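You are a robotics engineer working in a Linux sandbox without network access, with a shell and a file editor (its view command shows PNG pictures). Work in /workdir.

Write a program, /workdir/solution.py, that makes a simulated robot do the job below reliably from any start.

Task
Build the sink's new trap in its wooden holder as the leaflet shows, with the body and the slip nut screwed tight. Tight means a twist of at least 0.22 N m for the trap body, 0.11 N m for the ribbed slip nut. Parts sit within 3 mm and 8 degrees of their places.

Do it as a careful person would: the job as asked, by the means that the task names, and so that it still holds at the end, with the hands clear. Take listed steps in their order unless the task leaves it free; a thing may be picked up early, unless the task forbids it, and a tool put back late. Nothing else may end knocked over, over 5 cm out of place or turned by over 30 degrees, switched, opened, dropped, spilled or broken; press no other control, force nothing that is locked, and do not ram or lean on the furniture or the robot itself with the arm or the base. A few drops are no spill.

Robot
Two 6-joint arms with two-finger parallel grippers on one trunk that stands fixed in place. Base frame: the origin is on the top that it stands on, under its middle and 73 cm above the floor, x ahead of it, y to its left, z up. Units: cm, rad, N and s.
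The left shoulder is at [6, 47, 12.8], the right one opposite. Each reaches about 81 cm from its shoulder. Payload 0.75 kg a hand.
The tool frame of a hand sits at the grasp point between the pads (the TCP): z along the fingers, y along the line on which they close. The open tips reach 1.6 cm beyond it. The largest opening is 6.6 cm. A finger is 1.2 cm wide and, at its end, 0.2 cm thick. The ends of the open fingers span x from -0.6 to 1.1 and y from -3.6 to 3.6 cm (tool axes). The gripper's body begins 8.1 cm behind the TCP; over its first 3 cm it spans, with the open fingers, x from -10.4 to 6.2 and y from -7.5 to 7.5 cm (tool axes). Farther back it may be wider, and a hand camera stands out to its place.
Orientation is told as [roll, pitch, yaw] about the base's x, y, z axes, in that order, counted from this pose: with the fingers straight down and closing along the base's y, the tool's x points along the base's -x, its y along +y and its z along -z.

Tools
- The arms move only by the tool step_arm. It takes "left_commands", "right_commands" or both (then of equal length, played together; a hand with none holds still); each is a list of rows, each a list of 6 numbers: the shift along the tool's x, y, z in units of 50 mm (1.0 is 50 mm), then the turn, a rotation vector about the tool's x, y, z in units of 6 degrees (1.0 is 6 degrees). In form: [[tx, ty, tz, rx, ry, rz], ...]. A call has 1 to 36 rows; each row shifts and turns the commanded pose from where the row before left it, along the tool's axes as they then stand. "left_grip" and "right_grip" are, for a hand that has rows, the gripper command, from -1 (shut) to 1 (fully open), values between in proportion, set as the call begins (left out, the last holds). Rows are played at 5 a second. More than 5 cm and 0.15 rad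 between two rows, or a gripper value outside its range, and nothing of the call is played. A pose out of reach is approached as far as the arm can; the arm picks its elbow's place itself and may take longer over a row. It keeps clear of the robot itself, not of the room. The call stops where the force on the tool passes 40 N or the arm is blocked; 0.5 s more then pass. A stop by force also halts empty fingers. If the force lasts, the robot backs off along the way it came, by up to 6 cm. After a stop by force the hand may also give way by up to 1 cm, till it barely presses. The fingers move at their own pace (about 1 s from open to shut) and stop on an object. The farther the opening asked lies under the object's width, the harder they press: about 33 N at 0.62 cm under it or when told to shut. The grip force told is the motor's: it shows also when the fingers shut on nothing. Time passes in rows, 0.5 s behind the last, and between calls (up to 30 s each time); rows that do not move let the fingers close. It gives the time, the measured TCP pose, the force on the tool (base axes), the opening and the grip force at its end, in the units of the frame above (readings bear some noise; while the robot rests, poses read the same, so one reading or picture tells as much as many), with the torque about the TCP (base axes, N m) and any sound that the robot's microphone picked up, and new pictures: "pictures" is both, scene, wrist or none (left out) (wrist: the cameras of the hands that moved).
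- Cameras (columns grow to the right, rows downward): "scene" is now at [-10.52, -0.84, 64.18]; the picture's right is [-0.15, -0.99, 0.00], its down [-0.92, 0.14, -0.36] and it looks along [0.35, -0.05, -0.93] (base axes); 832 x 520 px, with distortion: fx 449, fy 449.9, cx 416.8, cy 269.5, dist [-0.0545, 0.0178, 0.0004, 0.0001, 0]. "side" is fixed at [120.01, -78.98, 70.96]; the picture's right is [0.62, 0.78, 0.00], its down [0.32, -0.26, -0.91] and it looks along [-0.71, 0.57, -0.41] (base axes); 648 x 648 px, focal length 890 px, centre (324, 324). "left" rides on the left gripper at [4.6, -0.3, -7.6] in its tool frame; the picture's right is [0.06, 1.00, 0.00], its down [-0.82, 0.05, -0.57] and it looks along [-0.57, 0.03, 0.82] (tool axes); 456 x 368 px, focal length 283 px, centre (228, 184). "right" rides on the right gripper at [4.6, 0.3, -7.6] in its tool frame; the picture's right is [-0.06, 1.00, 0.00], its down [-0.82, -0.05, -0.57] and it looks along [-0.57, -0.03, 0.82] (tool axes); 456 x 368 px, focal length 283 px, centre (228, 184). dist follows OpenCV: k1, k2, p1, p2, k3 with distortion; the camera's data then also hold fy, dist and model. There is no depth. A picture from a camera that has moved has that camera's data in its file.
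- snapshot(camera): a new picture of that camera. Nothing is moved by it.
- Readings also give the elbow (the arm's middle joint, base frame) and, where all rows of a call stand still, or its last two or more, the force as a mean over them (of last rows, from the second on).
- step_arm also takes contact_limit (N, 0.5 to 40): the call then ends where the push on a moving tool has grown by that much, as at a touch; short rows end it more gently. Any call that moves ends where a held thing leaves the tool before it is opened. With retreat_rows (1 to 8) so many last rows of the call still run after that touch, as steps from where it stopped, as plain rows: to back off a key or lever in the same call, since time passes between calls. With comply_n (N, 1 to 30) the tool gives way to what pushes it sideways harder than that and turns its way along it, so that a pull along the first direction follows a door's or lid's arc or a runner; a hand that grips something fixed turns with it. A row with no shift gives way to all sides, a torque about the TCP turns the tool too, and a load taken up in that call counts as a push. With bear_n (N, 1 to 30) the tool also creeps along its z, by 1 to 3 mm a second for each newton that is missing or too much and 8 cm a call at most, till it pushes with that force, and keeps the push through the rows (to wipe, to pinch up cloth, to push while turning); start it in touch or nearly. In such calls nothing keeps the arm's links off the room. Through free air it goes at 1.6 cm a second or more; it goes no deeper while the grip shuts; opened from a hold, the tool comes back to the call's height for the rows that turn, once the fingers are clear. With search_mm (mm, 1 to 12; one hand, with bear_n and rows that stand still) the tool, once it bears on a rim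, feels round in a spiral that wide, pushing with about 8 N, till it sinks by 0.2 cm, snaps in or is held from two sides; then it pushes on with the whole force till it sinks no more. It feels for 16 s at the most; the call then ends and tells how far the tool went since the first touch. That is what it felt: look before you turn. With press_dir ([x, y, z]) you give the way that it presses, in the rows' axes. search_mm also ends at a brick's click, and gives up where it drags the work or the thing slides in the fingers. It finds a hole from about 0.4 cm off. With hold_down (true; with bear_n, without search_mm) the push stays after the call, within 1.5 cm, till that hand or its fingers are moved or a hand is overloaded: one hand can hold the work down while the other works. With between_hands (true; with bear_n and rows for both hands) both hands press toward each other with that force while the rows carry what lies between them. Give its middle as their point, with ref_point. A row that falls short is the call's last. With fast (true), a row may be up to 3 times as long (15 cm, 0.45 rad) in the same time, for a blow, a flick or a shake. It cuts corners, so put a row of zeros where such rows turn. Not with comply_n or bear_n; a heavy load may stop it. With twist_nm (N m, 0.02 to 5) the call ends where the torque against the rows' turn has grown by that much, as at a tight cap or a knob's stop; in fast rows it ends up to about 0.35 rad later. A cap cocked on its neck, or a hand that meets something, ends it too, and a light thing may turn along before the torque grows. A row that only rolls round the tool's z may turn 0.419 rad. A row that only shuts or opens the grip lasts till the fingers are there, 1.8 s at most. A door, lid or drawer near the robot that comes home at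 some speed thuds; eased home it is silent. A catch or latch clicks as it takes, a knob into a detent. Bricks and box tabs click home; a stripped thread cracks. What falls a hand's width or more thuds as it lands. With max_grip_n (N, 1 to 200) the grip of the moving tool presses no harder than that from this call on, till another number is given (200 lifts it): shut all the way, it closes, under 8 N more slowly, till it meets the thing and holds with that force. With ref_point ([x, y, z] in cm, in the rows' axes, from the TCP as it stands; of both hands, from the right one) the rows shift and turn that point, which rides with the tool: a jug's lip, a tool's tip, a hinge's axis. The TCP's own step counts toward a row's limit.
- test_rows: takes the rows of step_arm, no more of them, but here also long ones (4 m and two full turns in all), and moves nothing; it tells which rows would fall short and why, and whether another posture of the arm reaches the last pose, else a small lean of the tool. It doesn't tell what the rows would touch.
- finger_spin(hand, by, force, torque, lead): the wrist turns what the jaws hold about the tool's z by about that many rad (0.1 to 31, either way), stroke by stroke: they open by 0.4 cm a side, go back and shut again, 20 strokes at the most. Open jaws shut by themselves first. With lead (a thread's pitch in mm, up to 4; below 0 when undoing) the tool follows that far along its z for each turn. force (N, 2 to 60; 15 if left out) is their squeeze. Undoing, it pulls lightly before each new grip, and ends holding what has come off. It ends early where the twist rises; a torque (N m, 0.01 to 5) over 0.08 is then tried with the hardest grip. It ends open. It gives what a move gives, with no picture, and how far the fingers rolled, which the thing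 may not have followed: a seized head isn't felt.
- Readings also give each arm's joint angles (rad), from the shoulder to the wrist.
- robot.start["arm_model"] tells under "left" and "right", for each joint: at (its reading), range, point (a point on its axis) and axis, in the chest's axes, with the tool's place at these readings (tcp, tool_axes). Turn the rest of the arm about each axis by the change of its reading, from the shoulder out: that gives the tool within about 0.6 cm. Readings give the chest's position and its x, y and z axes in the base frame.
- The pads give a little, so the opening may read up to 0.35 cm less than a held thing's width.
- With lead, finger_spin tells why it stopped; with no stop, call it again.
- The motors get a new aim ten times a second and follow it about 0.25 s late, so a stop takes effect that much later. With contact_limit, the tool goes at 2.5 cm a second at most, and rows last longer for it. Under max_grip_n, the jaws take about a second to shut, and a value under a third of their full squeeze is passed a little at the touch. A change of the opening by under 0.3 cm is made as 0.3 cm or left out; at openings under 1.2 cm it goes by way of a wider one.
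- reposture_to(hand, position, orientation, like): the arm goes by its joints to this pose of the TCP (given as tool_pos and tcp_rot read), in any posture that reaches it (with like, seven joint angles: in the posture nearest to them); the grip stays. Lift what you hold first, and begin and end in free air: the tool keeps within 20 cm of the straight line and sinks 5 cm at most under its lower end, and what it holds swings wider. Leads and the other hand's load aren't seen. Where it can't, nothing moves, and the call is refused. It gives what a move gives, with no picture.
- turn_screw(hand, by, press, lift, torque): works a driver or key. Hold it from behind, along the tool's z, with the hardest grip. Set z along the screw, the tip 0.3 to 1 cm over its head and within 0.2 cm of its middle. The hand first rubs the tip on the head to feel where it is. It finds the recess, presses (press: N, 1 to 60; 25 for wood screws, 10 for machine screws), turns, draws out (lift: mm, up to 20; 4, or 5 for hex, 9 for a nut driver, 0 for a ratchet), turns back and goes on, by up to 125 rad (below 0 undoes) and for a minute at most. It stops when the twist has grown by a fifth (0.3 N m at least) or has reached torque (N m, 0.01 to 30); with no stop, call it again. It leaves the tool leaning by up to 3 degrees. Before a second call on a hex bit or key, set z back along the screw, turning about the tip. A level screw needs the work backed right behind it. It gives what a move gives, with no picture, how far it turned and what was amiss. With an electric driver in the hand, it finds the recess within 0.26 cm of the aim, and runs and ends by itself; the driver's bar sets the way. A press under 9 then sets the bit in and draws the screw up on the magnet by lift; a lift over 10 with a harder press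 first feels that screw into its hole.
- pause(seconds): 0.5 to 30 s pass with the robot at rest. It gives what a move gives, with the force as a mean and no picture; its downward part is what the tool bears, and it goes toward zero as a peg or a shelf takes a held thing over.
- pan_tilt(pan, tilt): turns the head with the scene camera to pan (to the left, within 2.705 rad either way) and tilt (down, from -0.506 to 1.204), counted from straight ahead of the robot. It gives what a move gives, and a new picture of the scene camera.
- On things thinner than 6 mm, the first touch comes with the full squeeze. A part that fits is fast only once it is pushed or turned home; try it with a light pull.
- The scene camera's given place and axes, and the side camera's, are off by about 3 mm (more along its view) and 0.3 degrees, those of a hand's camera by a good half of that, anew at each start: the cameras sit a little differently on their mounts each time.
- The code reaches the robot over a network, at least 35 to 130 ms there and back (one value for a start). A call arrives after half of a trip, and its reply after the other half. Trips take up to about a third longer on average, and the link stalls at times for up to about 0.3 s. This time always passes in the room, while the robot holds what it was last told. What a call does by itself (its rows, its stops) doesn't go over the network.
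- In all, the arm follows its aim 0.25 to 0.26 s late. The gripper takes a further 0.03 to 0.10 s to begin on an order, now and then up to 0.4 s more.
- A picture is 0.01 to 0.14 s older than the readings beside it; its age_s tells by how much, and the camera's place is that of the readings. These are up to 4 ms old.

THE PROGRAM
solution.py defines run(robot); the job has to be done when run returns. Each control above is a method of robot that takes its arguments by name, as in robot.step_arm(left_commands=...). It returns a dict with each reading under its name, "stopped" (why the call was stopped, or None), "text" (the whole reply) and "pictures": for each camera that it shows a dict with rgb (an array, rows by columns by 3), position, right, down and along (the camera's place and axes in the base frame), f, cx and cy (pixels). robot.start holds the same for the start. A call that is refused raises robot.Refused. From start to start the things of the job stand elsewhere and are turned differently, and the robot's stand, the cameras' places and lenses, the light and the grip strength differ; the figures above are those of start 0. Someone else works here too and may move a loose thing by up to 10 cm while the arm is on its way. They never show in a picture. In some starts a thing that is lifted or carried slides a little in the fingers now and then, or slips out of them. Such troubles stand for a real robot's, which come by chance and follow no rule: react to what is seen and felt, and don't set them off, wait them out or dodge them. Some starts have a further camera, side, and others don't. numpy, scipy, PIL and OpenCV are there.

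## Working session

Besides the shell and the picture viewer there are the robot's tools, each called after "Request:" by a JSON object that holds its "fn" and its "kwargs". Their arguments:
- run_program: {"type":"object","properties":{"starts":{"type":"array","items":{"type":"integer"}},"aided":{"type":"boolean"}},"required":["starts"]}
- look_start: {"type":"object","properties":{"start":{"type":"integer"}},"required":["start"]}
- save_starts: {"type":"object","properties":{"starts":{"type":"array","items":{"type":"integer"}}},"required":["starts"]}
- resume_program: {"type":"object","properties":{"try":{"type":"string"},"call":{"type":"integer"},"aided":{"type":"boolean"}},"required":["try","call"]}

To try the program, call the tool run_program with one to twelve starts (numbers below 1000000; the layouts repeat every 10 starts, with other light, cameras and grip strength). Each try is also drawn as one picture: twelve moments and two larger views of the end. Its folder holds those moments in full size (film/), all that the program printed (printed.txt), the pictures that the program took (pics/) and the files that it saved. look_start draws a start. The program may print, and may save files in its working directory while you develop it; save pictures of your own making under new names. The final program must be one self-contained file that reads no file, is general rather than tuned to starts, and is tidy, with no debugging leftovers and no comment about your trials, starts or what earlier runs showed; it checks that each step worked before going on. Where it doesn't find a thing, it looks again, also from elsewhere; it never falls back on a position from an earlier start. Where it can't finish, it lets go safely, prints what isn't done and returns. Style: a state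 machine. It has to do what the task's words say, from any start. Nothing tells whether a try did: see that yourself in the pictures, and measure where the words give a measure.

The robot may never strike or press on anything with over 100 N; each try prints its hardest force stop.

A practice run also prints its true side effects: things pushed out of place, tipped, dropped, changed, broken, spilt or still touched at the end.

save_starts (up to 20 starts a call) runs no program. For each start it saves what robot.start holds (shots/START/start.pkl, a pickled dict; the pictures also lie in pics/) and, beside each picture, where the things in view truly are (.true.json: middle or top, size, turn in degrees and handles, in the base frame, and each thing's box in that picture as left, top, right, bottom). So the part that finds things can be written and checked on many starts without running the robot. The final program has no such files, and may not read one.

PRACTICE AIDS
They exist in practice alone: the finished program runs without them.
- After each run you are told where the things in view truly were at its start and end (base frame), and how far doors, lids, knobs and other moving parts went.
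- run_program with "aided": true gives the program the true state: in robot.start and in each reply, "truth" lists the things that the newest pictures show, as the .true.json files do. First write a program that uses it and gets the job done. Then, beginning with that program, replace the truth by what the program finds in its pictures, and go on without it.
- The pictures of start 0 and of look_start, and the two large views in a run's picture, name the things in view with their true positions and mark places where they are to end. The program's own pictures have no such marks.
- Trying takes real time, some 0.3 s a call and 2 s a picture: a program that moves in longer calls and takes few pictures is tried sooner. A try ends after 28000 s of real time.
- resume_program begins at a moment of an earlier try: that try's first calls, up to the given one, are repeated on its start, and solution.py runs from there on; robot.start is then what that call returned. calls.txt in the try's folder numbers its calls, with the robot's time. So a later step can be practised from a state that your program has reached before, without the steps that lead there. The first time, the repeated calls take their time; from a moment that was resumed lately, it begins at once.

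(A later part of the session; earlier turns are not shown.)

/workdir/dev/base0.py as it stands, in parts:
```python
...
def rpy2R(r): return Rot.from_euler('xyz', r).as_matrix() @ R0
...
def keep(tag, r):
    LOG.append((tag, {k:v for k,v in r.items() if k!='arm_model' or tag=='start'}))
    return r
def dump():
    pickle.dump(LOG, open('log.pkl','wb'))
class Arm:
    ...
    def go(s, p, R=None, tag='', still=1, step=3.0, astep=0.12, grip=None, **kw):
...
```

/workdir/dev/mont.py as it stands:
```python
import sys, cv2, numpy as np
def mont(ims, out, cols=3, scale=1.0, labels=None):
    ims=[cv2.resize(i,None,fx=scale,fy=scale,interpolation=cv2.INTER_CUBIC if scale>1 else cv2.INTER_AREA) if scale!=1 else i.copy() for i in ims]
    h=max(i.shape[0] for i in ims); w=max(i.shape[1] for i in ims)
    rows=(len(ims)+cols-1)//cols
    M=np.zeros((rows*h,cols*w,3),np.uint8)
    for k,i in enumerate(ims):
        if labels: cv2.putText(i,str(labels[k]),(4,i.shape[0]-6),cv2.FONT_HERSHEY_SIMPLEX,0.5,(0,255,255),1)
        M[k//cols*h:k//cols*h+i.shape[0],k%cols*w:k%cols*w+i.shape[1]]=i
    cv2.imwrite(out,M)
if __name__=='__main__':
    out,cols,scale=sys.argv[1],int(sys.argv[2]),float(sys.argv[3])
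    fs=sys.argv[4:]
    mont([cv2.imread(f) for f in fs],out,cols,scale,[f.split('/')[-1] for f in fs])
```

View /workdir/v/a.png

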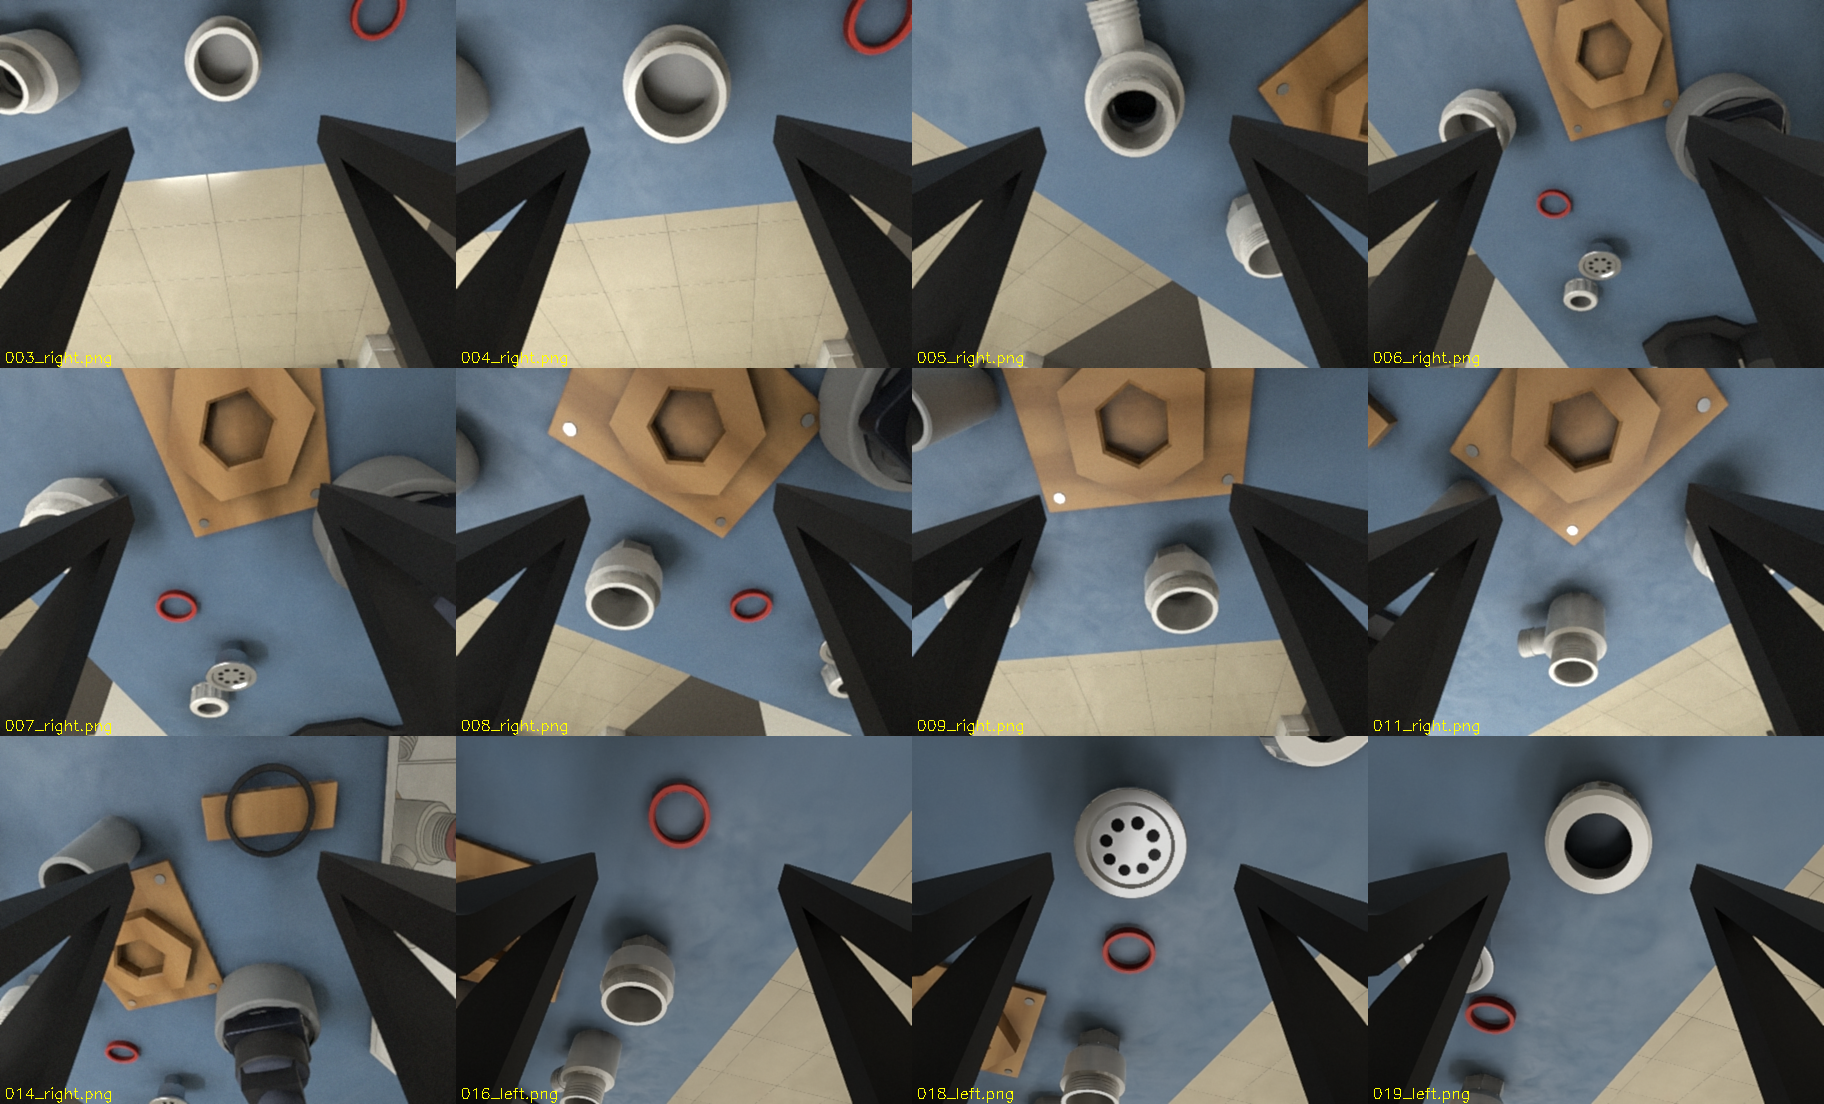

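View /workdir/runs/003_start0/film.png

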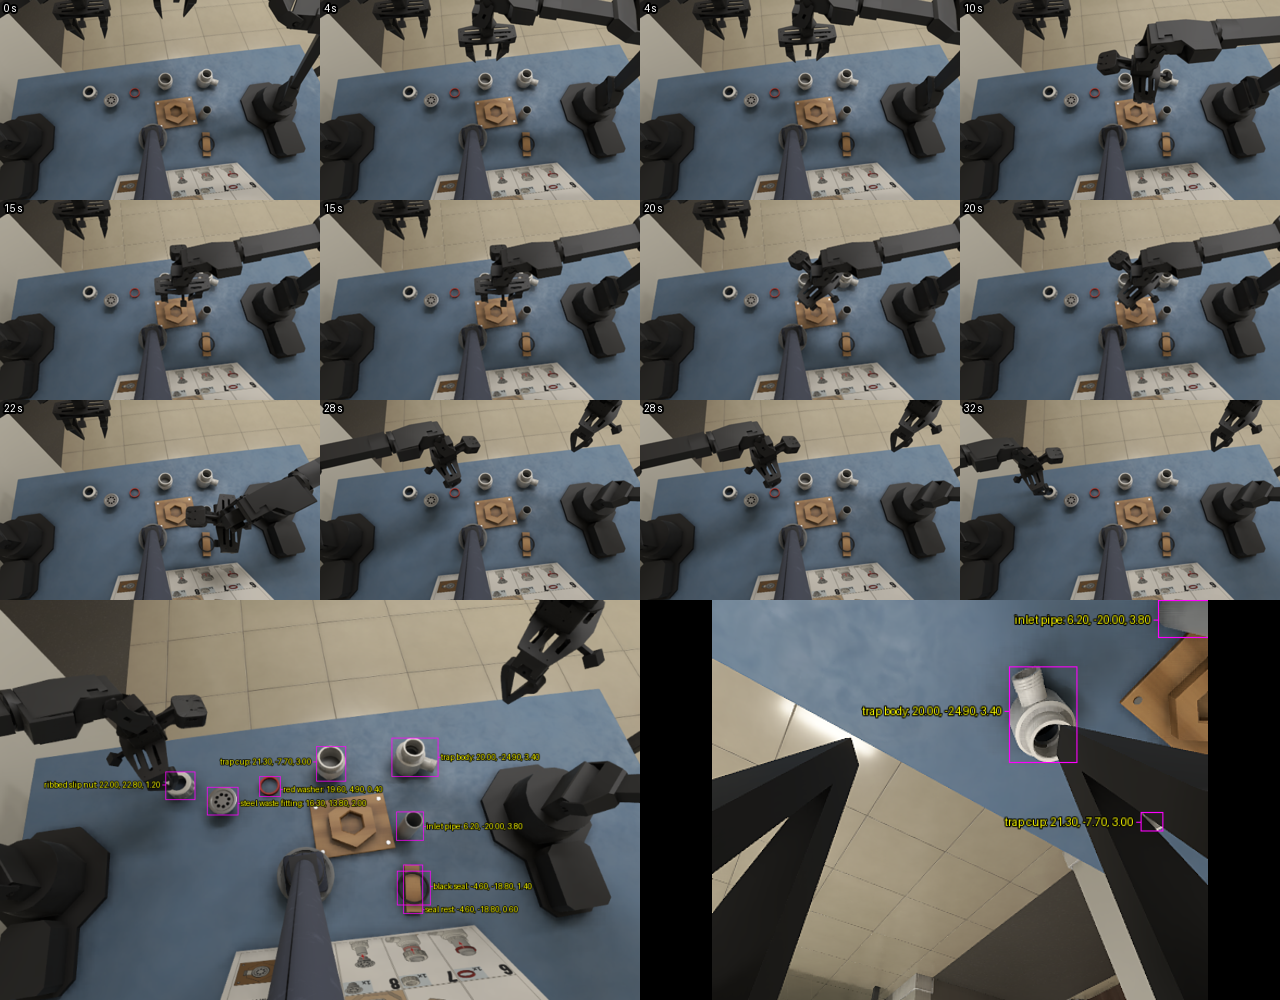

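```bash
cd /workdir && cat > dev/t2.py <<'EOF'
def Ry(a): return Rot.from_rotvec([0,a,0]).as_matrix()
def settle(A,p,R,tag,**kw):
    p=np.array(p,float)
    r=A.go(p,R,tag=tag)
    for i in range(2):
        r=A.go(A.p+0.8*(p-np.array(r[A.h+'_tool_pos'])),R,tag=tag+'_c')
    return A.go(A.p,R,tag=tag+'_p',still=0,**kw)
def run(robot):
    keep('start', robot.start)
    A={'left':Arm(robot,'left'), 'right':Arm(robot,'right')}
    T={t['name']:t for t in robot.start['truth']}
    try:
        home={'left':([22,30,22],rpy2R([0,0,-1.0])),'right':([22,-30,22],rpy2R([0,0,1.0]))}
        for h in A: A[h].go(*home[h])
        for name,h,z,yaw in [('trap cup','right',6.6,1.2),('trap body','right',7.0,1.2),('inlet pipe','right',7.5,1.2),('ribbed slip nut','left',2.8,-1.2),('steel waste fitting','left',4.3,-1.2),('red washer','left',2.0,-1.2)]:
            o='left' if h=='right' else 'right'; sg=1 if o=='left' else -1
            a,b=A[h],A[o]
            c=T[name]['centre']; R=rpy2R([0,0,yaw])
            a.go([c[0],c[1],16],R,tag=name+' above',grip=1.0)
            settle(a,[c[0],c[1],z+4],R,name+' pre',pictures='wrist')
            settle(a,[c[0],c[1],z],R,name+' at',pictures='wrist')
            pz=a.p.copy()
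            a.go(a.p,R,tag=name+' grip',grip=-1.0,still=5,max_grip_n=12,pictures='wrist')
            a.go([c[0],c[1],20],R,tag=name+' up',pictures='wrist')
            a.go([25,-sg*4,20],rpy2R([0,0,0]),tag=name+' show')
            zc=20-z+T[name]['size'][2]/2
            Rb=rpy2R([0,0,-sg*math.pi/2])
            b.go([25,sg*16,zc+2],Rb@Ry(-0.96),tag='obs0')
            b.go([25,sg*1.5,zc],Rb@Ry(-0.96),tag=name+' side',pictures='wrist')
            b.go([25,sg*4,zc],Rb@Ry(-0.96),tag='obs1')
            b.go([25,sg*1.5,zc-4],Rb@Ry(-1.5),tag=name+' below',pictures='wrist')
            a.go([25,-sg*4,20],rpy2R([-sg*-0.6,0,0]),tag=name+' tilt')
            keep(name+' under',robot.snapshot(camera=o))
            a.go([25,-sg*4,20],rpy2R([0,0,0]),tag=name+' back')
            b.go([25,sg*16,zc+2],Rb@Ry(-0.96),tag='obs0')
            b.go(*home[o])
            a.go([c[0],c[1],20],R,tag=name+' up')
            a.go(pz+[0,0,1],R,tag=name+' dn')
            a.go(pz-[0,0,0.3],R,tag=name+' dn',step=0.5)
            a.go(a.p,R,tag=name+' open',grip=1.0,still=5)
            a.go([c[0],c[1],20],R,tag=name+' up')
            a.go(*home[h])
    finally:
        dump()
EOF
cat dev/base0.py dev/t2.py > solution.py
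```

```text
(no output)
```

Request:
{"fn": "run_program", "kwargs": {"starts": [0], "aided": true}}

```text
start 0: the program ran to its end; ended at 282 s after 164 calls; force stops 1, the hardest at 40 N; side effects: none; picture: runs/004_start0/film.png
truly, at the start (base frame, cm): trap cup middle [21.3, -7.7, 3.0], turned -168.0 degrees; black seal middle [-4.6, -18.8, 1.4], turned 80.0 degrees; inlet pipe middle [6.2, -20.0, 3.8], turned -115.0 degrees; red washer middle [19.6, 4.9, 0.4], turned -85.0 degrees; steel waste fitting middle [16.3, 13.8, 2.0], turned -174.0 degrees; trap body middle [20.0, -24.9, 3.4], turned -121.0 degrees; ribbed slip nut middle [22.0, 22.8, 1.2], turned 107.0 degrees
truly, at the end (base frame, cm): trap cup middle [21.4, -7.7, 3.0], turned -168.0 degrees; black seal middle [-4.6, -18.8, 1.4], turned 80.0 degrees; inlet pipe middle [6.1, -19.7, 3.8], turned -115.0 degrees; red washer middle [20.4, 4.8, 0.4], turned -81.0 degrees; steel waste fitting middle [16.9, 13.8, 2.0], turned -174.0 degrees; trap body middle [20.7, -23.2, 3.4], turned -114.0 degrees; ribbed slip nut middle [22.3, 22.7, 1.2], turned 107.0 degrees; seal rest middle [-4.6, -18.8, 0.6], turned 80.0 degrees
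ft cmd [19.4   5.07  1.65] [ 0.   0.  -1.2] got [19.66, 4.96, 1.94] [0.002, -0.009, -1.199] F [0.5, -1.2, 1.2] w 6.57 stop None
red washer grip left cmd [19.4   5.07  1.65] [ 0.   0.  -1.2] got [19.68, 5.06, 1.81] [0.005, -0.007, -1.197] F [0.5, 1.1, 1.5] w 3.87 stop None
red washer up left cmd [19.6  4.9 20. ] [ 0.   0.  -1.2] got [19.76, 5.18, 18.98] [0.009, 0.021, -1.192] F [-0.5, 0.7, -2.6] w 3.84 stop None
red washer show left cmd [25.  4. 20.] [0. 0. 0.] got [24.67, 4.35, 19.86] [0.0, 0.0, -0.011] F [-2.3, 5.9, -2.6] w 3.81 stop None
obs0 right cmd [ 25.  -16.   20.4] [-0.    -0.96   1.571] got [24.92, -15.63, 23.33] [-0.073, -1.009, 1.635] F [-0.3, 1.3, 2.6] w 6.6 stop None
red washer side right cmd [25.  -1.5 18.4] [-0.    -0.96   1.571] got [25.07, -1.43, 21.31] [-0.057, -1.0, 1.623] F [-1.4, -5.3, -1.0] w 6.6 stop None
obs1 right cmd [25.  -4.  18.4] [-0.    -0.96   1.571] got [25.03, -3.38, 21.09] [-0.052, -0.998, 1.62] F [2.5, 4.3, 0.6] w 6.6 stop None
red washer below right cmd [25.  -1.5 14.4] [-0.    -1.5    1.571] got [25.2, -0.82, 17.99] [-0.944, -1.529, 2.518] F [0.6, 1.7, 2.5] w 6.6 stop None
red washer tilt left cmd [25.  4. 20.] [-0.6  0.   0. ] got [24.87, 4.0, 19.5] [-0.59, 0.003, -0.003] F [0.8, -3.6, -0.2] w 3.78 stop None
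red washer back left cmd [25.  4. 20.] [0. 0. 0.] got [25.15, 4.44, 19.9] [0.0, 0.003, 0.002] F [-3.6, 8.1, -2.8] w 3.78 stop None
obs0 right cmd [ 25.  -16.   20.4] [-0.    -0.96   1.571] got [24.8, -15.66, 22.2] [-0.033, -0.997, 1.608] F [-0.3, 0.9, -2.8] w 6.6 stop None
 right cmd [ 22. -30.  22.] [0. 0. 1.] got [22.0, -30.0, 23.6] [0.005, -0.054, 1.005] F [-1.3, -3.2, -3.3] w 6.6 stop None
red washer up left cmd [19.6  4.9 20. ] [ 0.   0.  -1.2] got [19.89, 4.92, 19.42] [0.002, 0.007, -1.186] F [1.8, -8.3, 2.0] w 3.78 stop None
red washer dn left cmd [19.4   5.07  2.65] [ 0.   0.  -1.2] got [19.75, 5.01, 3.09] [0.0, -0.018, -1.19] F [1.1, -1.4, 1.9] w 3.78 stop None
red washer dn left cmd [19.4   5.07  1.35] [ 0.   0.  -1.2] got [19.74, 4.96, 1.85] [0.0, -0.018, -1.19] F [0.3, -0.8, 3.3] w 3.78 stop None
red washer open left cmd [19.4   5.07  1.35] [ 0.   0.  -1.2] got [18.9, 4.78, 1.79] [0.002, -0.012, -1.213] F [-2.4, 1.1, 4.1] w 6.54 stop None
red washer up left cmd [19.6  4.9 20. ] [ 0.   0.  -1.2] got [19.54, 5.07, 19.01] [0.005, 0.023, -1.196] F [-0.6, 0.1, -3.4] w 6.57 stop None
 left cmd [22. 30. 22.] [ 0.  0. -1.] got [22.03, 29.95, 21.79] [-0.006, -0.007, -0.998] F [2.0, -3.6, 1.4] w 6.57 stop None
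```

```bash
cd /workdir; grep -E 'stop [^N]| grip |body' runs/004_start0/printed.txt | cut -c1-330; python3 - <<'EOF'
import pickle, sys
sys.path.insert(0,'dev')
from mont import mont
L=pickle.load(open('runs/004_start0/log.pkl','rb'))
ims=[];lab=[]
for tag,r in L:
    if tag.endswith((' side',' under',' up')) and r.get('pictures'):
        for c,p in r['pictures'].items():
            ims.append(p['rgb'][:,:,::-1]); lab.append(tag)
            print(tag,[ (t['name'],t['centre'],t['tilt']) for t in r.get('truth',[]) if t['name'] in tag])
mont(ims[:9],'v/a.png',3,1.2,lab[:9])
mont(ims[9:],'v/b.png',3,1.2,lab[9:])
EOF
```

```text
trap cup grip right cmd [21.26 -7.84  6.18] [0.  0.  1.2] got [21.32, -7.78, 6.47] [-0.005, -0.007, 1.199] F [-0.2, 1.1, 5.1] w 4.83 stop None
trap body above right cmd [ 20.  -24.9  16. ] [0.  0.  1.2] got [20.17, -25.01, 16.32] [-0.007, -0.019, 1.194] F [0.5, 0.6, 0.5] w 6.6 stop None
trap body pre right cmd [ 20.  -24.9  11. ] [0.  0.  1.2] got [20.22, -24.91, 11.36] [-0.005, -0.014, 1.195] F [0.4, 0.5, 2.6] w 6.6 stop None
trap body pre_c right cmd [ 19.82 -24.89  10.71] [0.  0.  1.2] got [20.08, -24.97, 11.01] [-0.005, -0.014, 1.197] F [0.7, -0.2, 1.4] w 6.6 stop None
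trap body pre_c right cmd [ 19.76 -24.84  10.7 ] [0.  0.  1.2] got [20.06, -24.96, 10.99] [-0.005, -0.012, 1.199] F [1.0, -0.1, 0.4] w 6.6 stop None
trap body pre_p right cmd [ 19.76 -24.84  10.7 ] [0.  0.  1.2] got [20.02, -24.93, 10.92] [-0.005, -0.01, 1.201] F [-0.3, -1.0, 1.3] w 6.6 stop None
trap body at right cmd [ 20.  -24.9   7. ] [0.  0.  1.2] got [20.15, -24.69, 7.45] [-0.006, -0.014, 1.201] F [-0.8, 0.7, 2.0] w 6.6 stop None
trap body at_c right cmd [ 19.88 -25.07   6.64] [0.  0.  1.2] got [20.06, -24.88, 7.06] [-0.006, -0.015, 1.201] F [0.4, 0.1, 2.3] w 6.6 stop None
trap body at_c right cmd [ 19.83 -25.08   6.59] [0.  0.  1.2] got [20.05, -24.89, 7.04] [-0.006, -0.015, 1.201] F [0.7, 0.6, 2.1] w 6.6 stop None
trap body at_p right cmd [ 19.83 -25.08   6.59] [0.  0.  1.2] got [20.05, -24.9, 7.03] [-0.006, -0.014, 1.201] F [1.0, 0.2, 1.5] w 6.6 stop None
trap body grip right cmd [ 19.83 -25.08   6.59] [0.  0.  1.2] got [19.97, -24.97, 6.9] [-0.006, -0.014, 1.201] F [-0.2, -0.6, 1.4] w 2.31 stop stopped in row 1 (right hand): the held thing left the tool; the commanded pose is now the measured one
trap body up right cmd [ 20.  -24.9  20. ] [0.  0.  1.2] got [19.9, -25.1, 19.72] [0.0, 0.004, 1.199] F [-0.2, -0.1, -2.0] w 0.0 stop None
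trap body show right cmd [25. -4. 20.] [0. 0. 0.] got [25.25, -4.24, 20.32] [0.003, -0.009, -0.001] F [-3.5, -7.4, -2.5] w 0.0 stop None
trap body side left cmd [25.   1.5 16.4] [ 0.    -0.96  -1.571] got [25.09, 1.93, 16.38] [0.01, -0.958, -1.58] F [-1.8, 5.4, -0.9] w 6.6 stop None
trap body below left cmd [25.   1.5 12.4] [ 0.    -1.5   -1.571] got [24.92, 1.32, 12.87] [0.052, -1.505, -1.635] F [-0.5, -0.7, 2.5] w 6.6 stop None
trap body tilt right cmd [25. -4. 20.] [0.6 0.  0. ] got [25.0, -3.82, 19.87] [0.594, 0.0, 0.0] F [2.8, 4.8, 0.6] w 0.0 stop None
trap body back right cmd [25. -4. 20.] [0. 0. 0.] got [25.16, -4.19, 20.39] [0.002, -0.009, -0.003] F [-3.1, -7.1, -3.1] w 0.0 stop None
trap body up right cmd [ 20.  -24.9  20. ] [0.  0.  1.2] got [20.0, -24.72, 20.24] [-0.007, -0.012, 1.201] F [1.1, 3.5, 2.2] w 0.0 stop None
trap body dn right cmd [ 19.83 -25.08   7.59] [0.  0.  1.2] got [20.01, -24.76, 8.38] [-0.007, -0.025, 1.204] F [-1.0, -0.1, 7.7] w 0.0 stop None
trap body dn right cmd [ 19.83 -25.08   6.29] [0.  0.  1.2] got [20.34, -24.22, 8.37] [-0.012, -0.056, 1.202] F [1.0, -1.0, 4.4] w 0.0 stop stopped in row 4 (right hand): the force on the tool passed its limit at 40 N (the readings are from after the stop); the commanded pose is now the measured one
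trap body open right cmd [ 19.83 -25.08   6.29] [0.  0.  1.2] got [20.26, -24.23, 8.38] [-0.008, -0.056, 1.201] F [-1.5, -0.5, 0.1] w 6.57 stop None
trap body up right cmd [ 20.  -24.9  20. ] [0.  0.  1.2] got [19.92, -24.79, 21.46] [-0.007, -0.04, 1.202] F [-0.6, 0.0, -2.8] w 6.57 stop None
inlet pipe grip right cmd [  5.5  -20.95   5.52] [0.  0.  1.2] got [6.27, -20.0, 7.43] [-0.021, -0.059, 1.202] F [-0.1, -0.2, 4.3] w 3.09 stop None
ribbed slip nut grip left cmd [21.76 23.1   2.4 ] [ 0.   0.  -1.2] got [21.94, 22.92, 2.65] [0.0, -0.017, -1.201] F [1.5, -0.2, 2.0] w 5.07 stop None
steel waste fitting grip left cmd [16.22 14.1   4.  ] [ 0.   0.  -1.2] got [16.28, 13.9, 4.15] [0.002, -0.011, -1.202] F [0.4, -1.8, 1.6] w 5.25 stop None
red washer grip left cmd [19.4   5.07  1.65] [ 0.   0.  -1.2] got [19.68, 5.06, 1.81] [0.005, -0.007, -1.197] F [0.5, 1.1, 1.5] w 3.87 stop None
trap cup up [('trap cup', [21.1, -7.9, 15.6], 1)]
trap cup side [('trap cup', [24.6, -4.0, 16.5], 1)]
trap cup under [('trap cup', [24.8, -1.9, 16.7], 34)]
trap body up [('trap body', [20.3, -23.8, 3.4], 0)]
trap body side [('trap body', [20.3, -23.8, 3.4], 0)]
trap body under [('trap body', [20.3, -23.8, 3.4], 0)]
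inlet pipe up [('inlet pipe', [6.1, -20.0, 17.6], 1)]
inlet pipe side [('inlet pipe', [24.7, -3.5, 19.3], 4)]
inlet pipe under [('inlet pipe', [24.8, -1.3, 19.7], 37)]
ribbed slip nut up [('ribbed slip nut', [21.9, 22.9, 17.8], 2)]
ribbed slip nut side [('ribbed slip nut', [25.9, 4.8, 18.4], 3)]
ribbed slip nut under [('ribbed slip nut', [25.8, 3.5, 18.2], 32)]
steel waste fitting up [('steel waste fitting', [16.6, 14.1, 17.0], 2)]
steel waste fitting side [('steel waste fitting', [25.6, 4.8, 17.7], 2)]
steel waste fitting under [('steel waste fitting', [25.8, 3.1, 17.4], 32)]
red washer up [('red washer', [20.1, 5.1, 17.5], 1)]
red washer side [('red washer', [25.7, 4.7, 18.5], 2)]
red washer under [('red washer', [25.9, 3.6, 18.3], 33)]
```

View /workdir/v/a.png

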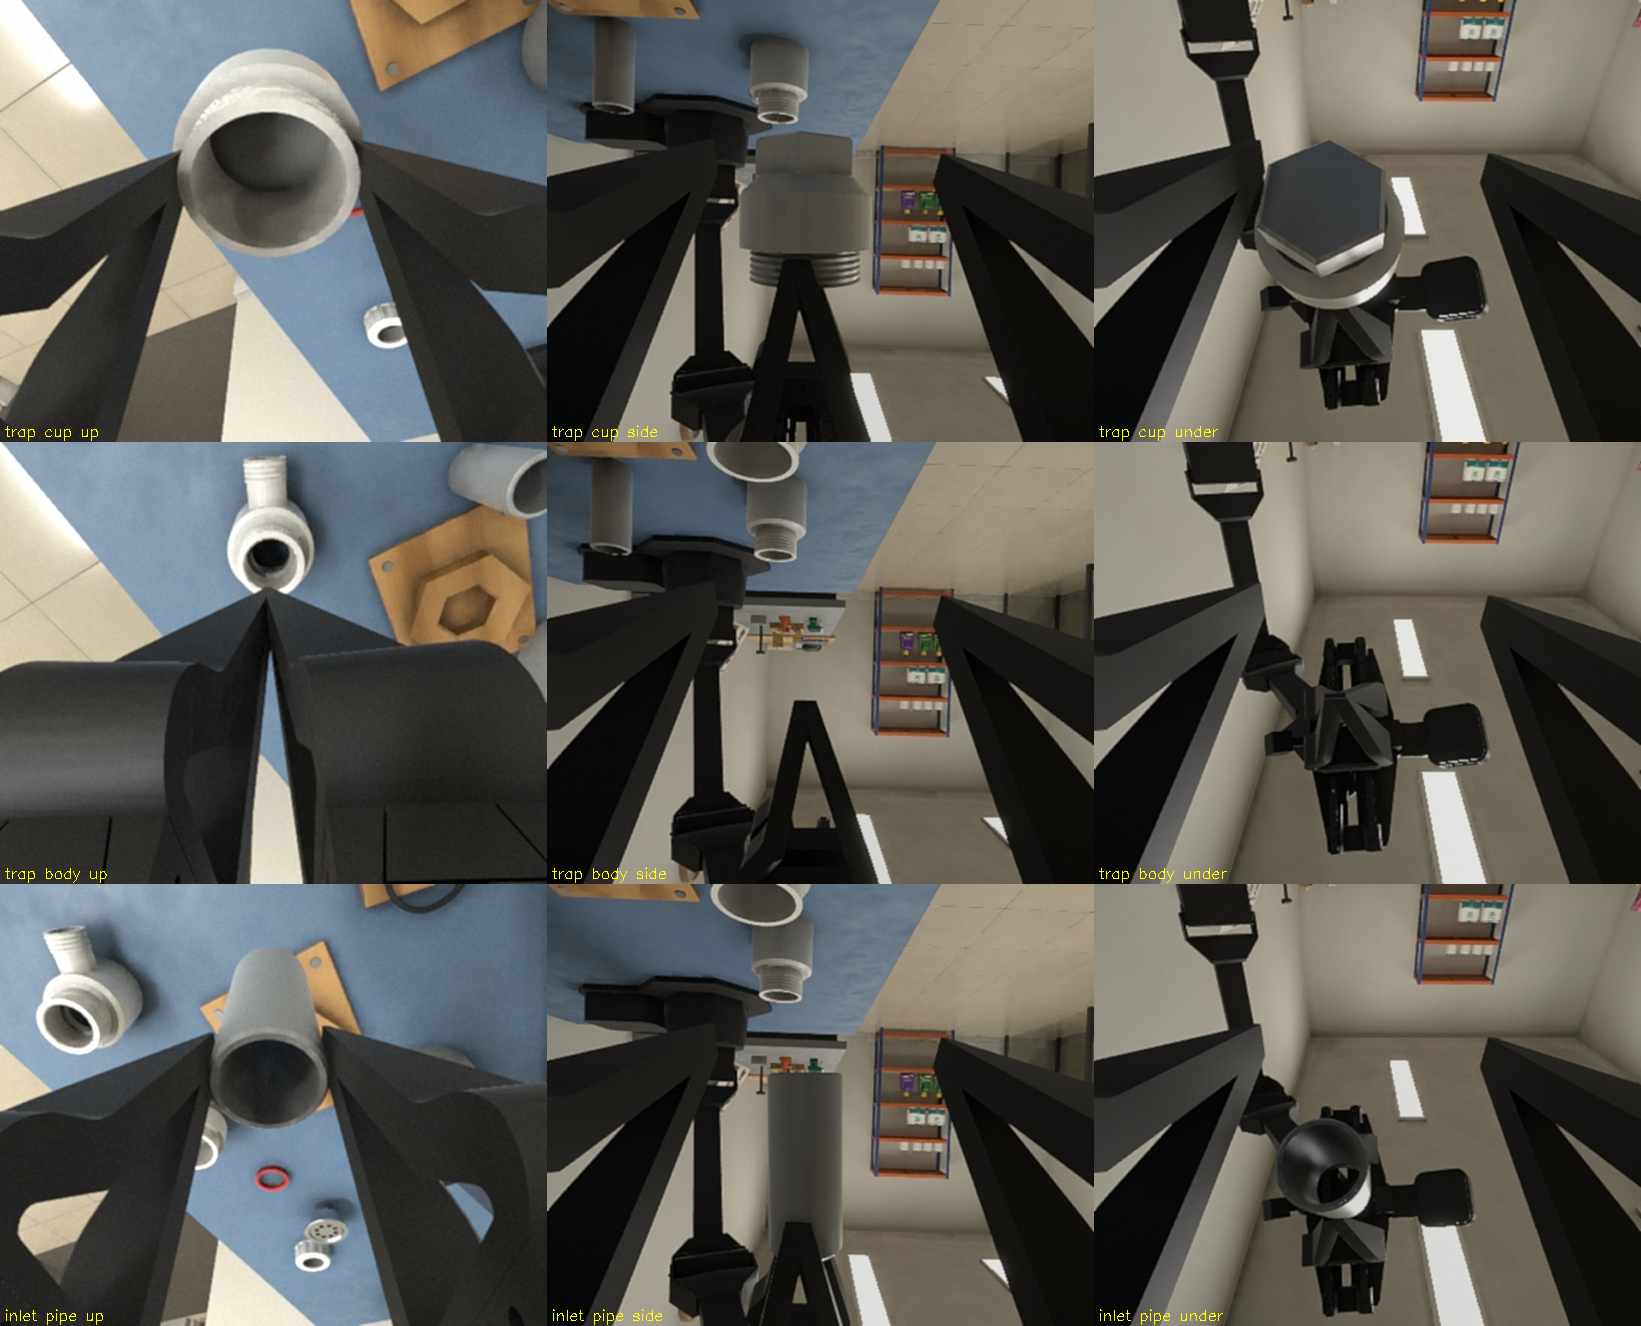

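View /workdir/v/b.png

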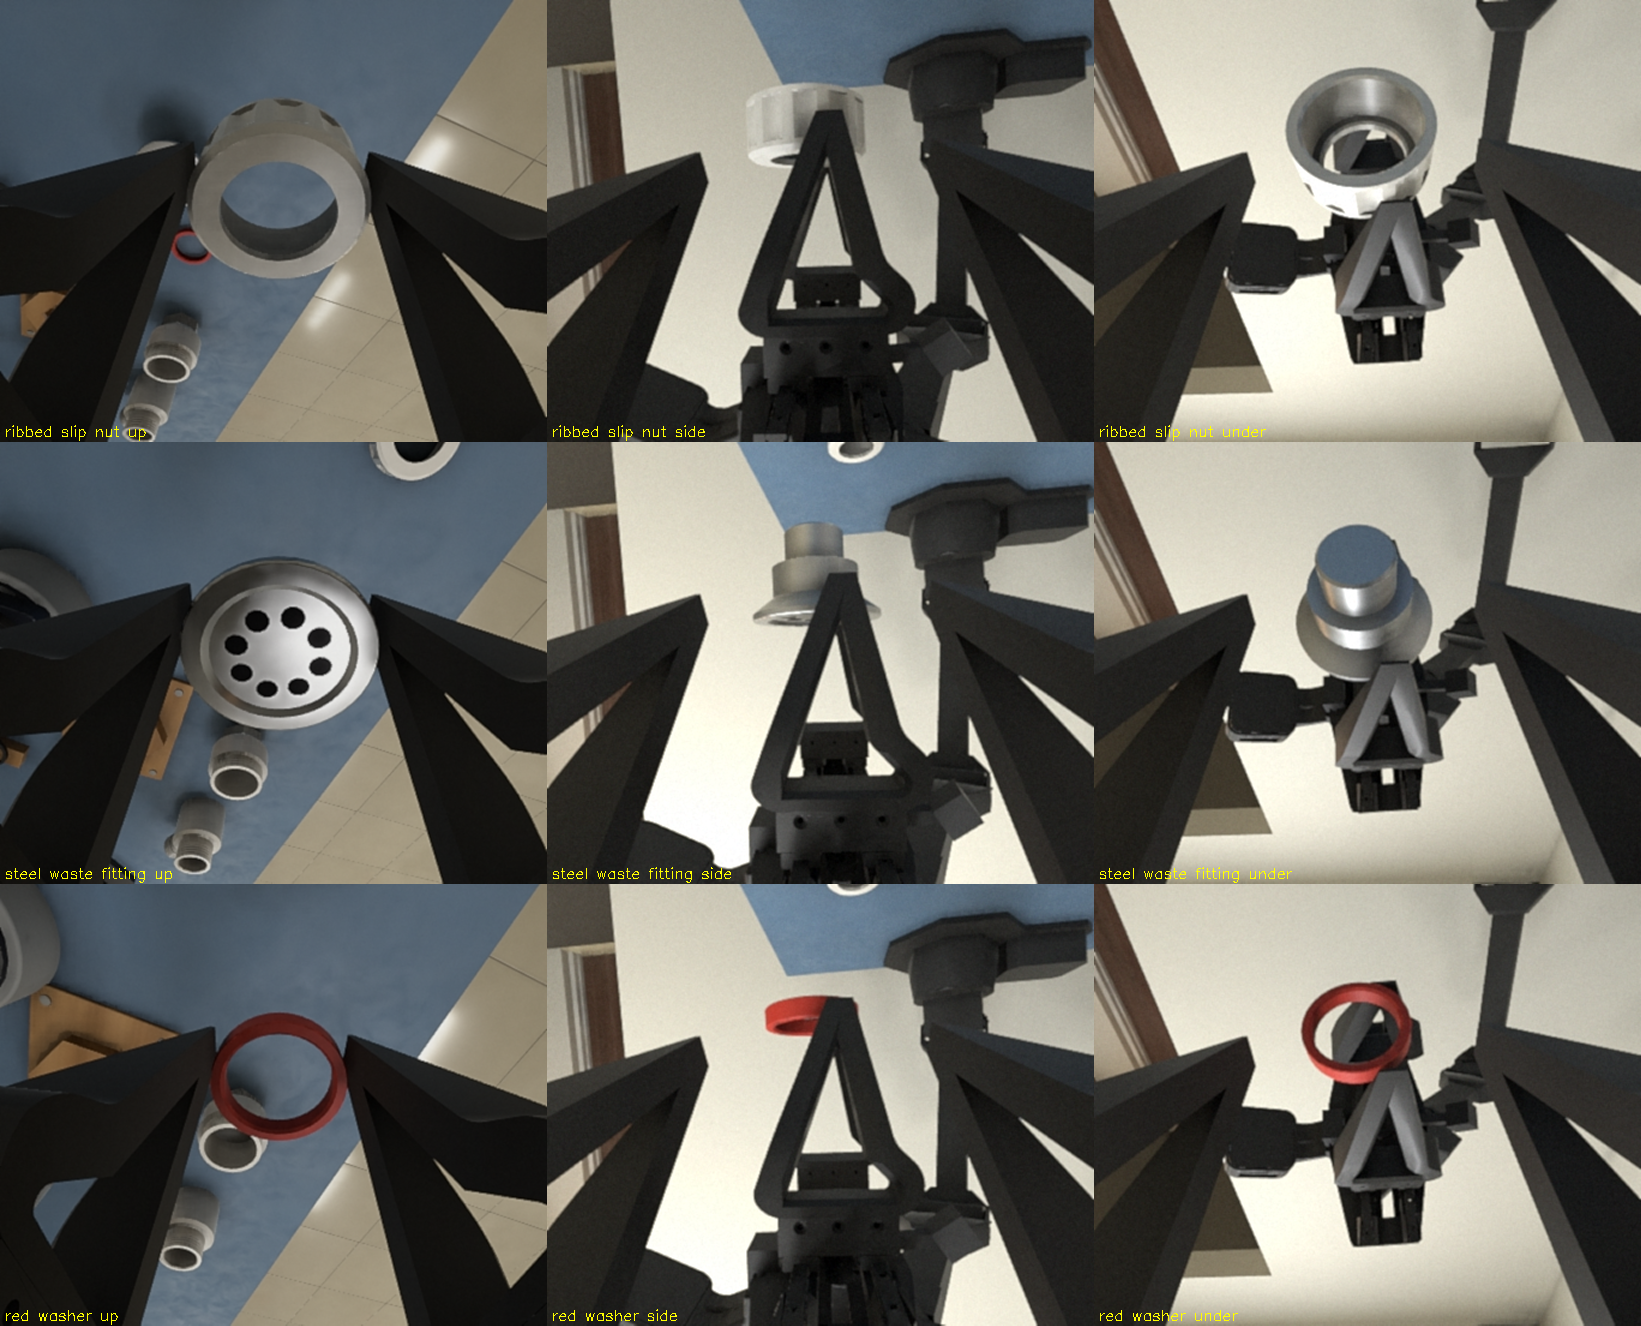

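```bash
cd /workdir && python3 - <<'EOF'
import pickle, sys, cv2, numpy as np
sys.path.insert(0,'dev')
from mont import mont
L=dict(pickle.load(open('runs/004_start0/log.pkl','rb')))
L3=dict(pickle.load(open('runs/003_start0/log.pkl','rb')))
def crop(r,x0,y0,w=180,h=180,g=1.0):
    p=list(r['pictures'].values())[-1]['rgb'][:,:,::-1]
    c=p[y0:y0+h,x0:x0+w]
    return np.clip(c*g,0,255).astype(np.uint8)
ims=[crop(L['trap cup side'],125,90,g=1.6),crop(L['trap cup up'],135,35),crop(L['trap body pre_p'],130,0),crop(L['trap body at_p'],130,20),crop(L['steel waste fitting side'],135,30),crop(L['inlet pipe up'],135,35,g=1.3)]
mont(ims,'v/a.png',3,3)
EOF
```

```text
Traceback (most recent call last):
  File "<stdin>", line 10, in <module>
  File "<stdin>", line 7, in crop
IndexError: list index out of range
```

View /workdir/v/a.png

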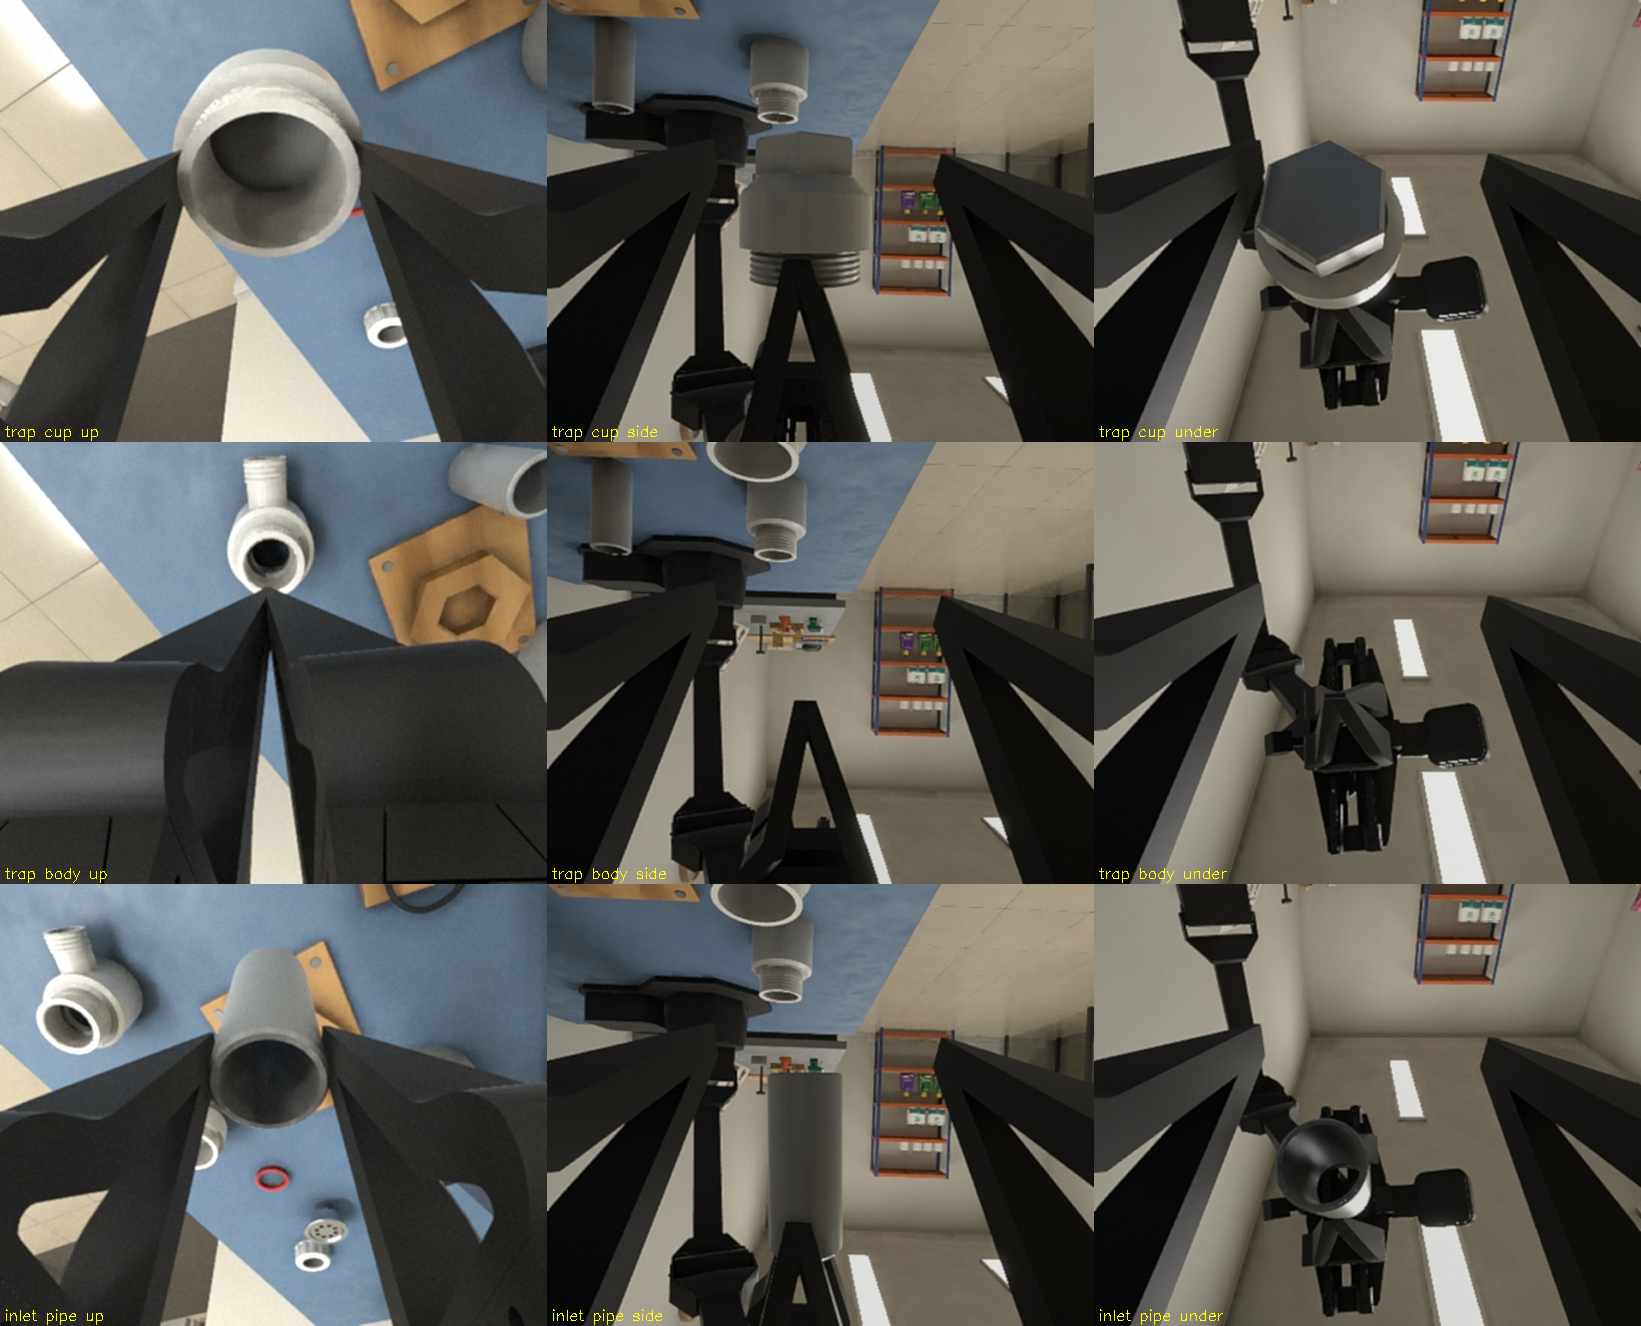

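```bash
cd /workdir && rm v/a.png && python3 - <<'EOF'
import pickle, sys, cv2, numpy as np
sys.path.insert(0,'dev')
from mont import mont
L={t:r for t,r in pickle.load(open('runs/004_start0/log.pkl','rb')) if r.get('pictures')}
def crop(r,x0,y0,w=180,h=180,g=1.0):
    p=list(r['pictures'].values())[-1]['rgb'][:,:,::-1]
    c=p[y0:y0+h,x0:x0+w]
    return np.clip(c*g,0,255).astype(np.uint8)
ims=[crop(L['trap cup side'],125,90,g=1.6),crop(L['trap cup up'],135,35),crop(L['trap body pre_p'],130,0),crop(L['trap body at_p'],130,20),crop(L['steel waste fitting side'],135,30),crop(L['inlet pipe up'],135,35,g=1.3)]
mont(ims,'v/a.png',3,2.5)
EOF
```

```text
(no output)
```

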